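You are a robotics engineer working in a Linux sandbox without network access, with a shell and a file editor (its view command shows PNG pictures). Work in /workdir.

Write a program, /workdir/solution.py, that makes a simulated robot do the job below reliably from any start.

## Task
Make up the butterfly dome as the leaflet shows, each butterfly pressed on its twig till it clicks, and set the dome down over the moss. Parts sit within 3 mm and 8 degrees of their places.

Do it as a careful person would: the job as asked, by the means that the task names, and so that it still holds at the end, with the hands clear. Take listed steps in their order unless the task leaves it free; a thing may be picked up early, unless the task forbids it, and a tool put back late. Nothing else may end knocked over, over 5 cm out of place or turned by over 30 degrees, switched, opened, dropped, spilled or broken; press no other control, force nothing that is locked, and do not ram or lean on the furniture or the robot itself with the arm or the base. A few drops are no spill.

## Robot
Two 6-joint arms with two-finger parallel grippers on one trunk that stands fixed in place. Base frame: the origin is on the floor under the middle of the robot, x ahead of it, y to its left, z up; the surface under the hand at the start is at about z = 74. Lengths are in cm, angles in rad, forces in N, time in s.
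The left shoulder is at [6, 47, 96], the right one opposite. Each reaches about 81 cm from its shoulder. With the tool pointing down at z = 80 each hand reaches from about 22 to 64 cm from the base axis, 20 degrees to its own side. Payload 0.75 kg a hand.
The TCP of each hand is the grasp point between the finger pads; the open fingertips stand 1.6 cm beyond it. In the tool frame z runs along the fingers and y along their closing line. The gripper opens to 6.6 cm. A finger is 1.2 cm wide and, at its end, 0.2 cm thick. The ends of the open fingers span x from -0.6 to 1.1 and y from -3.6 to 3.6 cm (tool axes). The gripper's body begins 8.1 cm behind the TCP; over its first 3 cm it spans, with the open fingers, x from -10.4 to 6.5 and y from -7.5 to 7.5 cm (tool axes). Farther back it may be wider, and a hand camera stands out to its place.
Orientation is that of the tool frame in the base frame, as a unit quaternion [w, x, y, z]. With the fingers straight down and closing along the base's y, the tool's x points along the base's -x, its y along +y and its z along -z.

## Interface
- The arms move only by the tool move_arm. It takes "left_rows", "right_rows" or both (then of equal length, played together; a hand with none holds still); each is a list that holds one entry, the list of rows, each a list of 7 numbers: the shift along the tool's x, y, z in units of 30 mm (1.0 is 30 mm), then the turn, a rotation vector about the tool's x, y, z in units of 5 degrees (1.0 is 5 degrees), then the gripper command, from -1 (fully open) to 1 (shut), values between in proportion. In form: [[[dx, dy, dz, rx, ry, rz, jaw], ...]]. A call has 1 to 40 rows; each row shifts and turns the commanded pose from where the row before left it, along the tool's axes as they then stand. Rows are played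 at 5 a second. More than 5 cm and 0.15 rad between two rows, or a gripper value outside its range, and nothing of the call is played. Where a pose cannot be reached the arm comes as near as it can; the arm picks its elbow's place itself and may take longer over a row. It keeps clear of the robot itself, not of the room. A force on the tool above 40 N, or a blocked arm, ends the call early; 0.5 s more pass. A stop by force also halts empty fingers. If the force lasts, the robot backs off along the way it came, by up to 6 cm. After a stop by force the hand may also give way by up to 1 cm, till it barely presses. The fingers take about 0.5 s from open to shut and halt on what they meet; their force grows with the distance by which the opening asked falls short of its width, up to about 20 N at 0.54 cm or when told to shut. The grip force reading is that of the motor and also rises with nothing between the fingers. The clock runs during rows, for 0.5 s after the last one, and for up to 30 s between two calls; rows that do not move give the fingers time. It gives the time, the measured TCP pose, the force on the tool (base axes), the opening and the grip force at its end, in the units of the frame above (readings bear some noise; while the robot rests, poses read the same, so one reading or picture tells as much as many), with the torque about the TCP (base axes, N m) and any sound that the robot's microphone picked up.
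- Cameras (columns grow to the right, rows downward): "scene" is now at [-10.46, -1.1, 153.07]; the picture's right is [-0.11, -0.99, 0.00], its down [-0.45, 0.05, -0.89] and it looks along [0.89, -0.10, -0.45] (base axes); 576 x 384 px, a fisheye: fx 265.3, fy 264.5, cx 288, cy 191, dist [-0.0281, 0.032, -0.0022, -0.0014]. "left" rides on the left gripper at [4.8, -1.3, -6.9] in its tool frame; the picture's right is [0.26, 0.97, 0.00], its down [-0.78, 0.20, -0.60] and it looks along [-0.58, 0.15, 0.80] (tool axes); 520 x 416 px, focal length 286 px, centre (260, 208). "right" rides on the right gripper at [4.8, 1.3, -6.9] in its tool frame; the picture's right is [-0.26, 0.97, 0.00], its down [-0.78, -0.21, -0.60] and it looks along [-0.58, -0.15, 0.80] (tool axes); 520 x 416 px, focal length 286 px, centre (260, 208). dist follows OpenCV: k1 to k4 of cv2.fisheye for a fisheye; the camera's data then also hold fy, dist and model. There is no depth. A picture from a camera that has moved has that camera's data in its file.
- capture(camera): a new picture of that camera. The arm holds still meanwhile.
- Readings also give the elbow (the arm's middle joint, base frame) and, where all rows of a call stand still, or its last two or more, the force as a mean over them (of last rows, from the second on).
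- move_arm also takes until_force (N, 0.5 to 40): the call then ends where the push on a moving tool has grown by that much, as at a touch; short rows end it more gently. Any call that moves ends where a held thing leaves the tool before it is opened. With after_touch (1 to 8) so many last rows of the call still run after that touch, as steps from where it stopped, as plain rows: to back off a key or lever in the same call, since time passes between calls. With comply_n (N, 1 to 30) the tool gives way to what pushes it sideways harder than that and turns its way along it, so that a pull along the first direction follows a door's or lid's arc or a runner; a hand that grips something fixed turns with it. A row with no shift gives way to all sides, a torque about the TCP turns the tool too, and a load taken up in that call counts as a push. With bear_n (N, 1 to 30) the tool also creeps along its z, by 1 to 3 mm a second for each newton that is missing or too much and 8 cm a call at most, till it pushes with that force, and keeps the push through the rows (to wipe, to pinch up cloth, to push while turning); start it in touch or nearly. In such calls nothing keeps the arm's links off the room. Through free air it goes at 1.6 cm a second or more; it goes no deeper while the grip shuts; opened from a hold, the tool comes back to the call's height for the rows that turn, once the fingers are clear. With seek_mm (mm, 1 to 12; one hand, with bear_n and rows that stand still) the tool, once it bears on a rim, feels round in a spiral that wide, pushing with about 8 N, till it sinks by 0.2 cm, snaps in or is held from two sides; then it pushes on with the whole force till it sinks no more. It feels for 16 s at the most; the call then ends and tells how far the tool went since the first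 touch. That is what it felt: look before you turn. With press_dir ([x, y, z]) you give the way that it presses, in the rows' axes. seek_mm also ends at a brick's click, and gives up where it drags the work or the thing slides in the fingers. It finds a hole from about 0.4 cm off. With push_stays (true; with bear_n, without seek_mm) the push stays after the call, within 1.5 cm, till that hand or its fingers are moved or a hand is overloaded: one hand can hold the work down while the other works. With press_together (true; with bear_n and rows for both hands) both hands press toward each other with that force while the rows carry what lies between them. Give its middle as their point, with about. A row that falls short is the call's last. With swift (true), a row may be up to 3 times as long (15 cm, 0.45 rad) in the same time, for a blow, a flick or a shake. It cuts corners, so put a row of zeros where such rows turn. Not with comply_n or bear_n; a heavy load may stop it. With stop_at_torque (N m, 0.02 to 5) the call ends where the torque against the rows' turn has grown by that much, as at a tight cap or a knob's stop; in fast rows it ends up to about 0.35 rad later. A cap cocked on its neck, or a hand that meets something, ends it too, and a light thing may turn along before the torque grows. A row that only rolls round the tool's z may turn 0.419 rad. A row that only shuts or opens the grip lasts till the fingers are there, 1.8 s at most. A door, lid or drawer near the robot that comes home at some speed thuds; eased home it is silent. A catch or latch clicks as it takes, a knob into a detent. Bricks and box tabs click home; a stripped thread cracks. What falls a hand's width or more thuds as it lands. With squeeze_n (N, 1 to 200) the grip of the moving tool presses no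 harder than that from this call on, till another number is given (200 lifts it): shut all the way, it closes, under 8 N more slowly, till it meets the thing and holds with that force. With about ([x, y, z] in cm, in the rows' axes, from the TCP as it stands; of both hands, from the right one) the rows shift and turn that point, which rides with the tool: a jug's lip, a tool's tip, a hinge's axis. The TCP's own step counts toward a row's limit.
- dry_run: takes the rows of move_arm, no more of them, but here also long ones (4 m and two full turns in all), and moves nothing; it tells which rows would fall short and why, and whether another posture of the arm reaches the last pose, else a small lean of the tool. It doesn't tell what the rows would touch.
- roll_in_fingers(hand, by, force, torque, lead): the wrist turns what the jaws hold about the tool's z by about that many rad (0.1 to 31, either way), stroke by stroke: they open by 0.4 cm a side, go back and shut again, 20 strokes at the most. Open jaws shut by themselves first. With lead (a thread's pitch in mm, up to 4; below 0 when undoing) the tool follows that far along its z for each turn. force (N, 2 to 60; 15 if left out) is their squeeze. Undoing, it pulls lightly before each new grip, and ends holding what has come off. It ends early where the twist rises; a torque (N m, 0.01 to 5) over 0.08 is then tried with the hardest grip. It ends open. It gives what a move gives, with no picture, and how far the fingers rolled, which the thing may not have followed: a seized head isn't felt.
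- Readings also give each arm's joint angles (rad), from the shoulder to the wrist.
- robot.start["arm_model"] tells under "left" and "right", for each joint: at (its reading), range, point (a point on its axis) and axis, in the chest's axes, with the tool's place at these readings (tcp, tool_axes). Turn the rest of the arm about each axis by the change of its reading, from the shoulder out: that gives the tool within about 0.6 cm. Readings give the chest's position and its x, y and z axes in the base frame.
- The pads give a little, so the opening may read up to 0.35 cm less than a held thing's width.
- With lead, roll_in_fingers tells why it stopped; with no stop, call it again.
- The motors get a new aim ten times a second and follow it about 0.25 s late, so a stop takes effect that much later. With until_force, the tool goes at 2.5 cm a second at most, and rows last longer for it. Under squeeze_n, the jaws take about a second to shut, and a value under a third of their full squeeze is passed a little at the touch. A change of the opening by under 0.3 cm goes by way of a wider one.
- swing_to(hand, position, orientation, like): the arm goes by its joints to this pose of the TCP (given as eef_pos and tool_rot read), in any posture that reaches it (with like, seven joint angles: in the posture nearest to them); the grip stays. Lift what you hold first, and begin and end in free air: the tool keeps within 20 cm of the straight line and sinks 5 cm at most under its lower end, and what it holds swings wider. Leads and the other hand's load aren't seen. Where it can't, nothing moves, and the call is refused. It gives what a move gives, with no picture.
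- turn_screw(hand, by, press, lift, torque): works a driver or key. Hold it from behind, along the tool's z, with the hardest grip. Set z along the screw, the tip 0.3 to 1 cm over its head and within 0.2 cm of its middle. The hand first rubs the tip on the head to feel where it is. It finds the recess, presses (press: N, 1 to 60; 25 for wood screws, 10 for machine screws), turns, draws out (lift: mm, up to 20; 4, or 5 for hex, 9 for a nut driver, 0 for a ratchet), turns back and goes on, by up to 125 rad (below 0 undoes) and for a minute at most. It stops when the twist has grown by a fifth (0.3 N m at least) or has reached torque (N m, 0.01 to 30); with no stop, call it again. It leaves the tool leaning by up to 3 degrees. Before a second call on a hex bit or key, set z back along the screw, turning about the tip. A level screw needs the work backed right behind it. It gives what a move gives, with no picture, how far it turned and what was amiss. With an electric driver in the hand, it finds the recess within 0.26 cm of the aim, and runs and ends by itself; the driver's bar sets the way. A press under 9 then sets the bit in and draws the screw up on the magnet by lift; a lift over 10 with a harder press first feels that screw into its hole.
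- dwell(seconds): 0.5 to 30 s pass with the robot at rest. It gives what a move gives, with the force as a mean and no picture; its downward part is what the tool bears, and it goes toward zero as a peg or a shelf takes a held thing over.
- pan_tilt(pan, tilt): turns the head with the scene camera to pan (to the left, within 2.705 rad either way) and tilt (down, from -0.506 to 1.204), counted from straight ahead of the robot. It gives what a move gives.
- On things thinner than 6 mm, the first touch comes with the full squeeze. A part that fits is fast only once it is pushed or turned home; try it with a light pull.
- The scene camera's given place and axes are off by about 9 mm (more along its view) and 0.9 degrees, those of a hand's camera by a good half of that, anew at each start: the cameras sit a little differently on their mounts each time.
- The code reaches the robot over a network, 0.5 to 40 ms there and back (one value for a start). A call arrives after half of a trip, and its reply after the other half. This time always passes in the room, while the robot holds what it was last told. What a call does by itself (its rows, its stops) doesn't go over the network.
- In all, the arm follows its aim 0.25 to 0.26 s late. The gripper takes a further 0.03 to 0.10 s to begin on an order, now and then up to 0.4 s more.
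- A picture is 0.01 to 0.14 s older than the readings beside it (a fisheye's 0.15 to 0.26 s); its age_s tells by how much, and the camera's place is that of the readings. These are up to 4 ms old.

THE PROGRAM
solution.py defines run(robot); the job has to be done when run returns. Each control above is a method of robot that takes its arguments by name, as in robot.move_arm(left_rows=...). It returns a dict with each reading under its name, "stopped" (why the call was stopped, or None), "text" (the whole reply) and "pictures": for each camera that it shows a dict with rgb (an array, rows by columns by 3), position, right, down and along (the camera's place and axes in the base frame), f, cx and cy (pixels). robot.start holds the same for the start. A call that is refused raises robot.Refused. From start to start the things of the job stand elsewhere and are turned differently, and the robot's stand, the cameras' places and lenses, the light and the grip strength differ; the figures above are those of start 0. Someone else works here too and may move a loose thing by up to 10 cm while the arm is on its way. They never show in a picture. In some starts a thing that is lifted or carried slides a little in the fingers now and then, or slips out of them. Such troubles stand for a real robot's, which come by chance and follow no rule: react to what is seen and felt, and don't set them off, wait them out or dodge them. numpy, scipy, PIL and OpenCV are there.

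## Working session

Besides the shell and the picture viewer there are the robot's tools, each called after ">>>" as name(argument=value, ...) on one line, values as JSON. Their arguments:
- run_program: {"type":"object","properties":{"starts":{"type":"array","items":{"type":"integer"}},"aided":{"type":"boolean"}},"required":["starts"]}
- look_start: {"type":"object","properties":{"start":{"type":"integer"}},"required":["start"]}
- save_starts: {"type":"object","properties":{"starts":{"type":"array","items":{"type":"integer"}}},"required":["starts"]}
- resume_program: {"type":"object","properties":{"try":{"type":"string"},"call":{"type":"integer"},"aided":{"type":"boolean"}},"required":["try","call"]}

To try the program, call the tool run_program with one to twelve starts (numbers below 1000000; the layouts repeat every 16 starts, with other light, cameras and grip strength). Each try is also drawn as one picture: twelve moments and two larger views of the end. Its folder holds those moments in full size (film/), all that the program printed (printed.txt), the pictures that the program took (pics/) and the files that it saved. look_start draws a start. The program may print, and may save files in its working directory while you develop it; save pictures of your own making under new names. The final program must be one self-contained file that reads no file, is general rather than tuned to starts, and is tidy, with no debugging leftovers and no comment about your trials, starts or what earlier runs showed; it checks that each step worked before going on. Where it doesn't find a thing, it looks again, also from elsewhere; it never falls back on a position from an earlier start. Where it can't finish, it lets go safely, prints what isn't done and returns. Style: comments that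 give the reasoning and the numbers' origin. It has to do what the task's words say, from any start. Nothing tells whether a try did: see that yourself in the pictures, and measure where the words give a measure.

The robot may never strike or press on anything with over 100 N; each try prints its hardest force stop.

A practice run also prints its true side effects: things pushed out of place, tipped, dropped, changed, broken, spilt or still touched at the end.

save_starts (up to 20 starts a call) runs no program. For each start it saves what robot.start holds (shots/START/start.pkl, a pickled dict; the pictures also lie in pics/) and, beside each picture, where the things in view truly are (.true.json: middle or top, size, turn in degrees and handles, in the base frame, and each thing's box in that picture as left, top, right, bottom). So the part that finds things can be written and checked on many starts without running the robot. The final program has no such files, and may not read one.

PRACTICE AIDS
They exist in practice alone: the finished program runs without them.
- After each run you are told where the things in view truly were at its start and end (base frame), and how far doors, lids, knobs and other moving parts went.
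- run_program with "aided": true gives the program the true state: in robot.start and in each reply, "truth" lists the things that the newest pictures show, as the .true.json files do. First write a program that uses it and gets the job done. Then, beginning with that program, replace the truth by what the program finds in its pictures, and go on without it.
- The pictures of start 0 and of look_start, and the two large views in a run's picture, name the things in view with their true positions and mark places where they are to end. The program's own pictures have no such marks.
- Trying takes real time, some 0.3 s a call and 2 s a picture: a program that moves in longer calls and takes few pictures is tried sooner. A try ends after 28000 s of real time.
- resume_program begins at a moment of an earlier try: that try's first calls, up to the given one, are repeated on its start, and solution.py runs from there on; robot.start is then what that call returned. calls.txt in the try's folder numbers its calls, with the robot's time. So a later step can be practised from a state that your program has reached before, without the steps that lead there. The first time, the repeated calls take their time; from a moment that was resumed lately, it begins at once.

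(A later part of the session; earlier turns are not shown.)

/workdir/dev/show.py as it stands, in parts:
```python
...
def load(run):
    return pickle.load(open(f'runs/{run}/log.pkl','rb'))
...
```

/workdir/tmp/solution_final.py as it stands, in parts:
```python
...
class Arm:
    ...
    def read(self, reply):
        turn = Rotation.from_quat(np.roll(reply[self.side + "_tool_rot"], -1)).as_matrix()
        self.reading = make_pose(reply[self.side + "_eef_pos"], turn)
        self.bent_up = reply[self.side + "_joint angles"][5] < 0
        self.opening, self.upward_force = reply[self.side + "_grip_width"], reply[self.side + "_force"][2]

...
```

View /workdir/tmp/v.png

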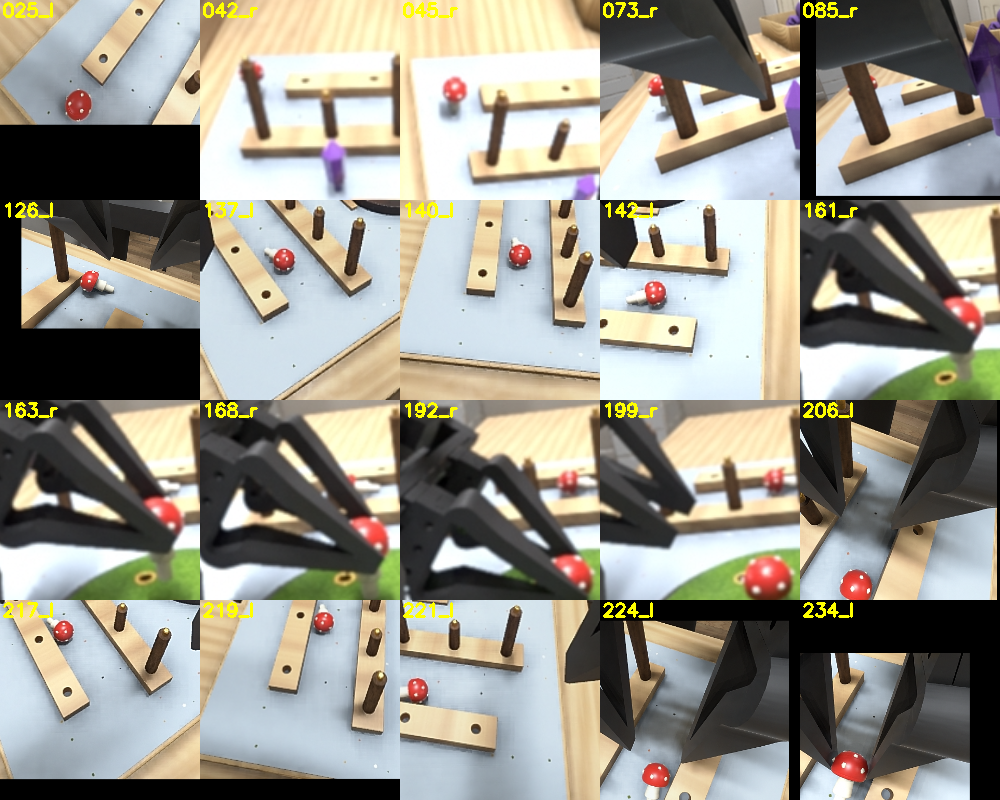

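```bash
cd /workdir; python - <<'E'
import cv2,numpy as np,glob,json
rows=[]
for r in ('1004','1038'):
    out=[]
    P=sorted(glob.glob(f'/workdir/runs/035_start{r}/pics/*.png'),key=lambda p:int(p.split('/')[-1].split('_')[0]))
    for p in P[-22:]:
        j=json.load(open(p[:-3]+'json')); A=np.array([j['right'],j['down'],j['along']]); q=A@(np.array([49.5,-1.5,81])-j['position'])
        u=q[:2]/q[2]*286+[260,208]
        if 'right' not in p or not(18<q[2]<32 and 60<u[0]<460 and 60<u[1]<300): continue
        z=380/(17/q[2]*286); M=np.array([[-z,0,190+z*u[0]],[0,-z,190+z*u[1]]])
        im=cv2.warpAffine(cv2.imread(p),M,(380,380),flags=cv2.INTER_CUBIC); cv2.putText(im,r+' '+p.split('/')[-1][:5],(2,16),0,.6,(0,255,255),2); out.append(im)
    rows.append(out[0])
cv2.imwrite('/workdir/tmp/v.png',np.hstack(rows))
E
cmp solution.py tmp/solution_final.py && cmp solution.py runs/035_start1004/solution.py && echo "solution.py is the file that ran"
```

```text
solution.py is the file that ran
```

View /workdir/tmp/v.png

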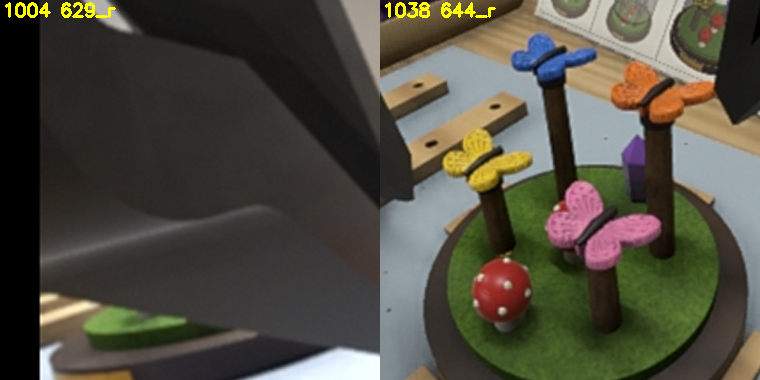

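```bash
cd /workdir; python - <<'E'
import cv2,numpy as np,glob,json
out=[]
P=sorted(glob.glob('/workdir/runs/035_start1004/pics/*.png'),key=lambda p:int(p.split('/')[-1].split('_')[0]))
for p in P:
    if int(p.split('/')[-1].split('_')[0])<=629: continue
    j=json.load(open(p[:-3]+'json')); A=np.array([j['right'],j['down'],j['along']]); q=A@(np.array([49.5,-1.5,81])-j['position'])
    u=q[:2]/q[2]*286+[260,208]
    if 'right' not in p or not(18<q[2]<45 and 0<u[0]<520 and 0<u[1]<300): continue
    z=340/(17/q[2]*286); M=np.array([[-z,0,170+z*u[0]],[0,-z,170+z*u[1]]])
    im=cv2.warpAffine(cv2.imread(p),M,(340,340),flags=cv2.INTER_CUBIC); cv2.putText(im,p.split('/')[-1][:5],(2,16),0,.6,(0,255,255),2); out.append(im)
cv2.imwrite('/workdir/tmp/v.png',np.hstack(out[:2]))
E
```

```text
(no output)
```

View /workdir/tmp/v.png

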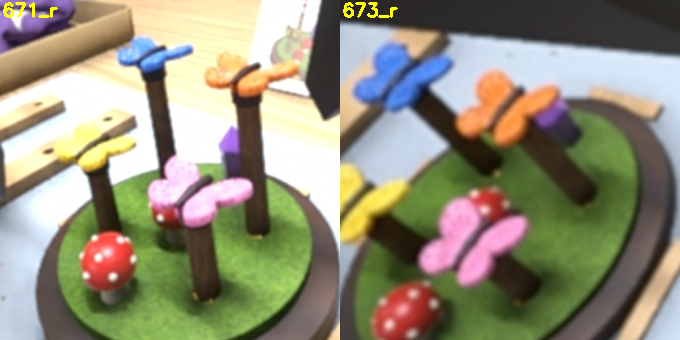

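```bash
cd /workdir && cmp solution.py tmp/solution_final.py && echo identical && python3 -c "import ast;ast.parse(open('solution.py').read());print('parses')" && wc -l solution.py && grep -nE "open\(|truth|imwrite|np\.load|np\.save|pickle" solution.py | head
```

```text
identical
parses
1748 solution.py
```

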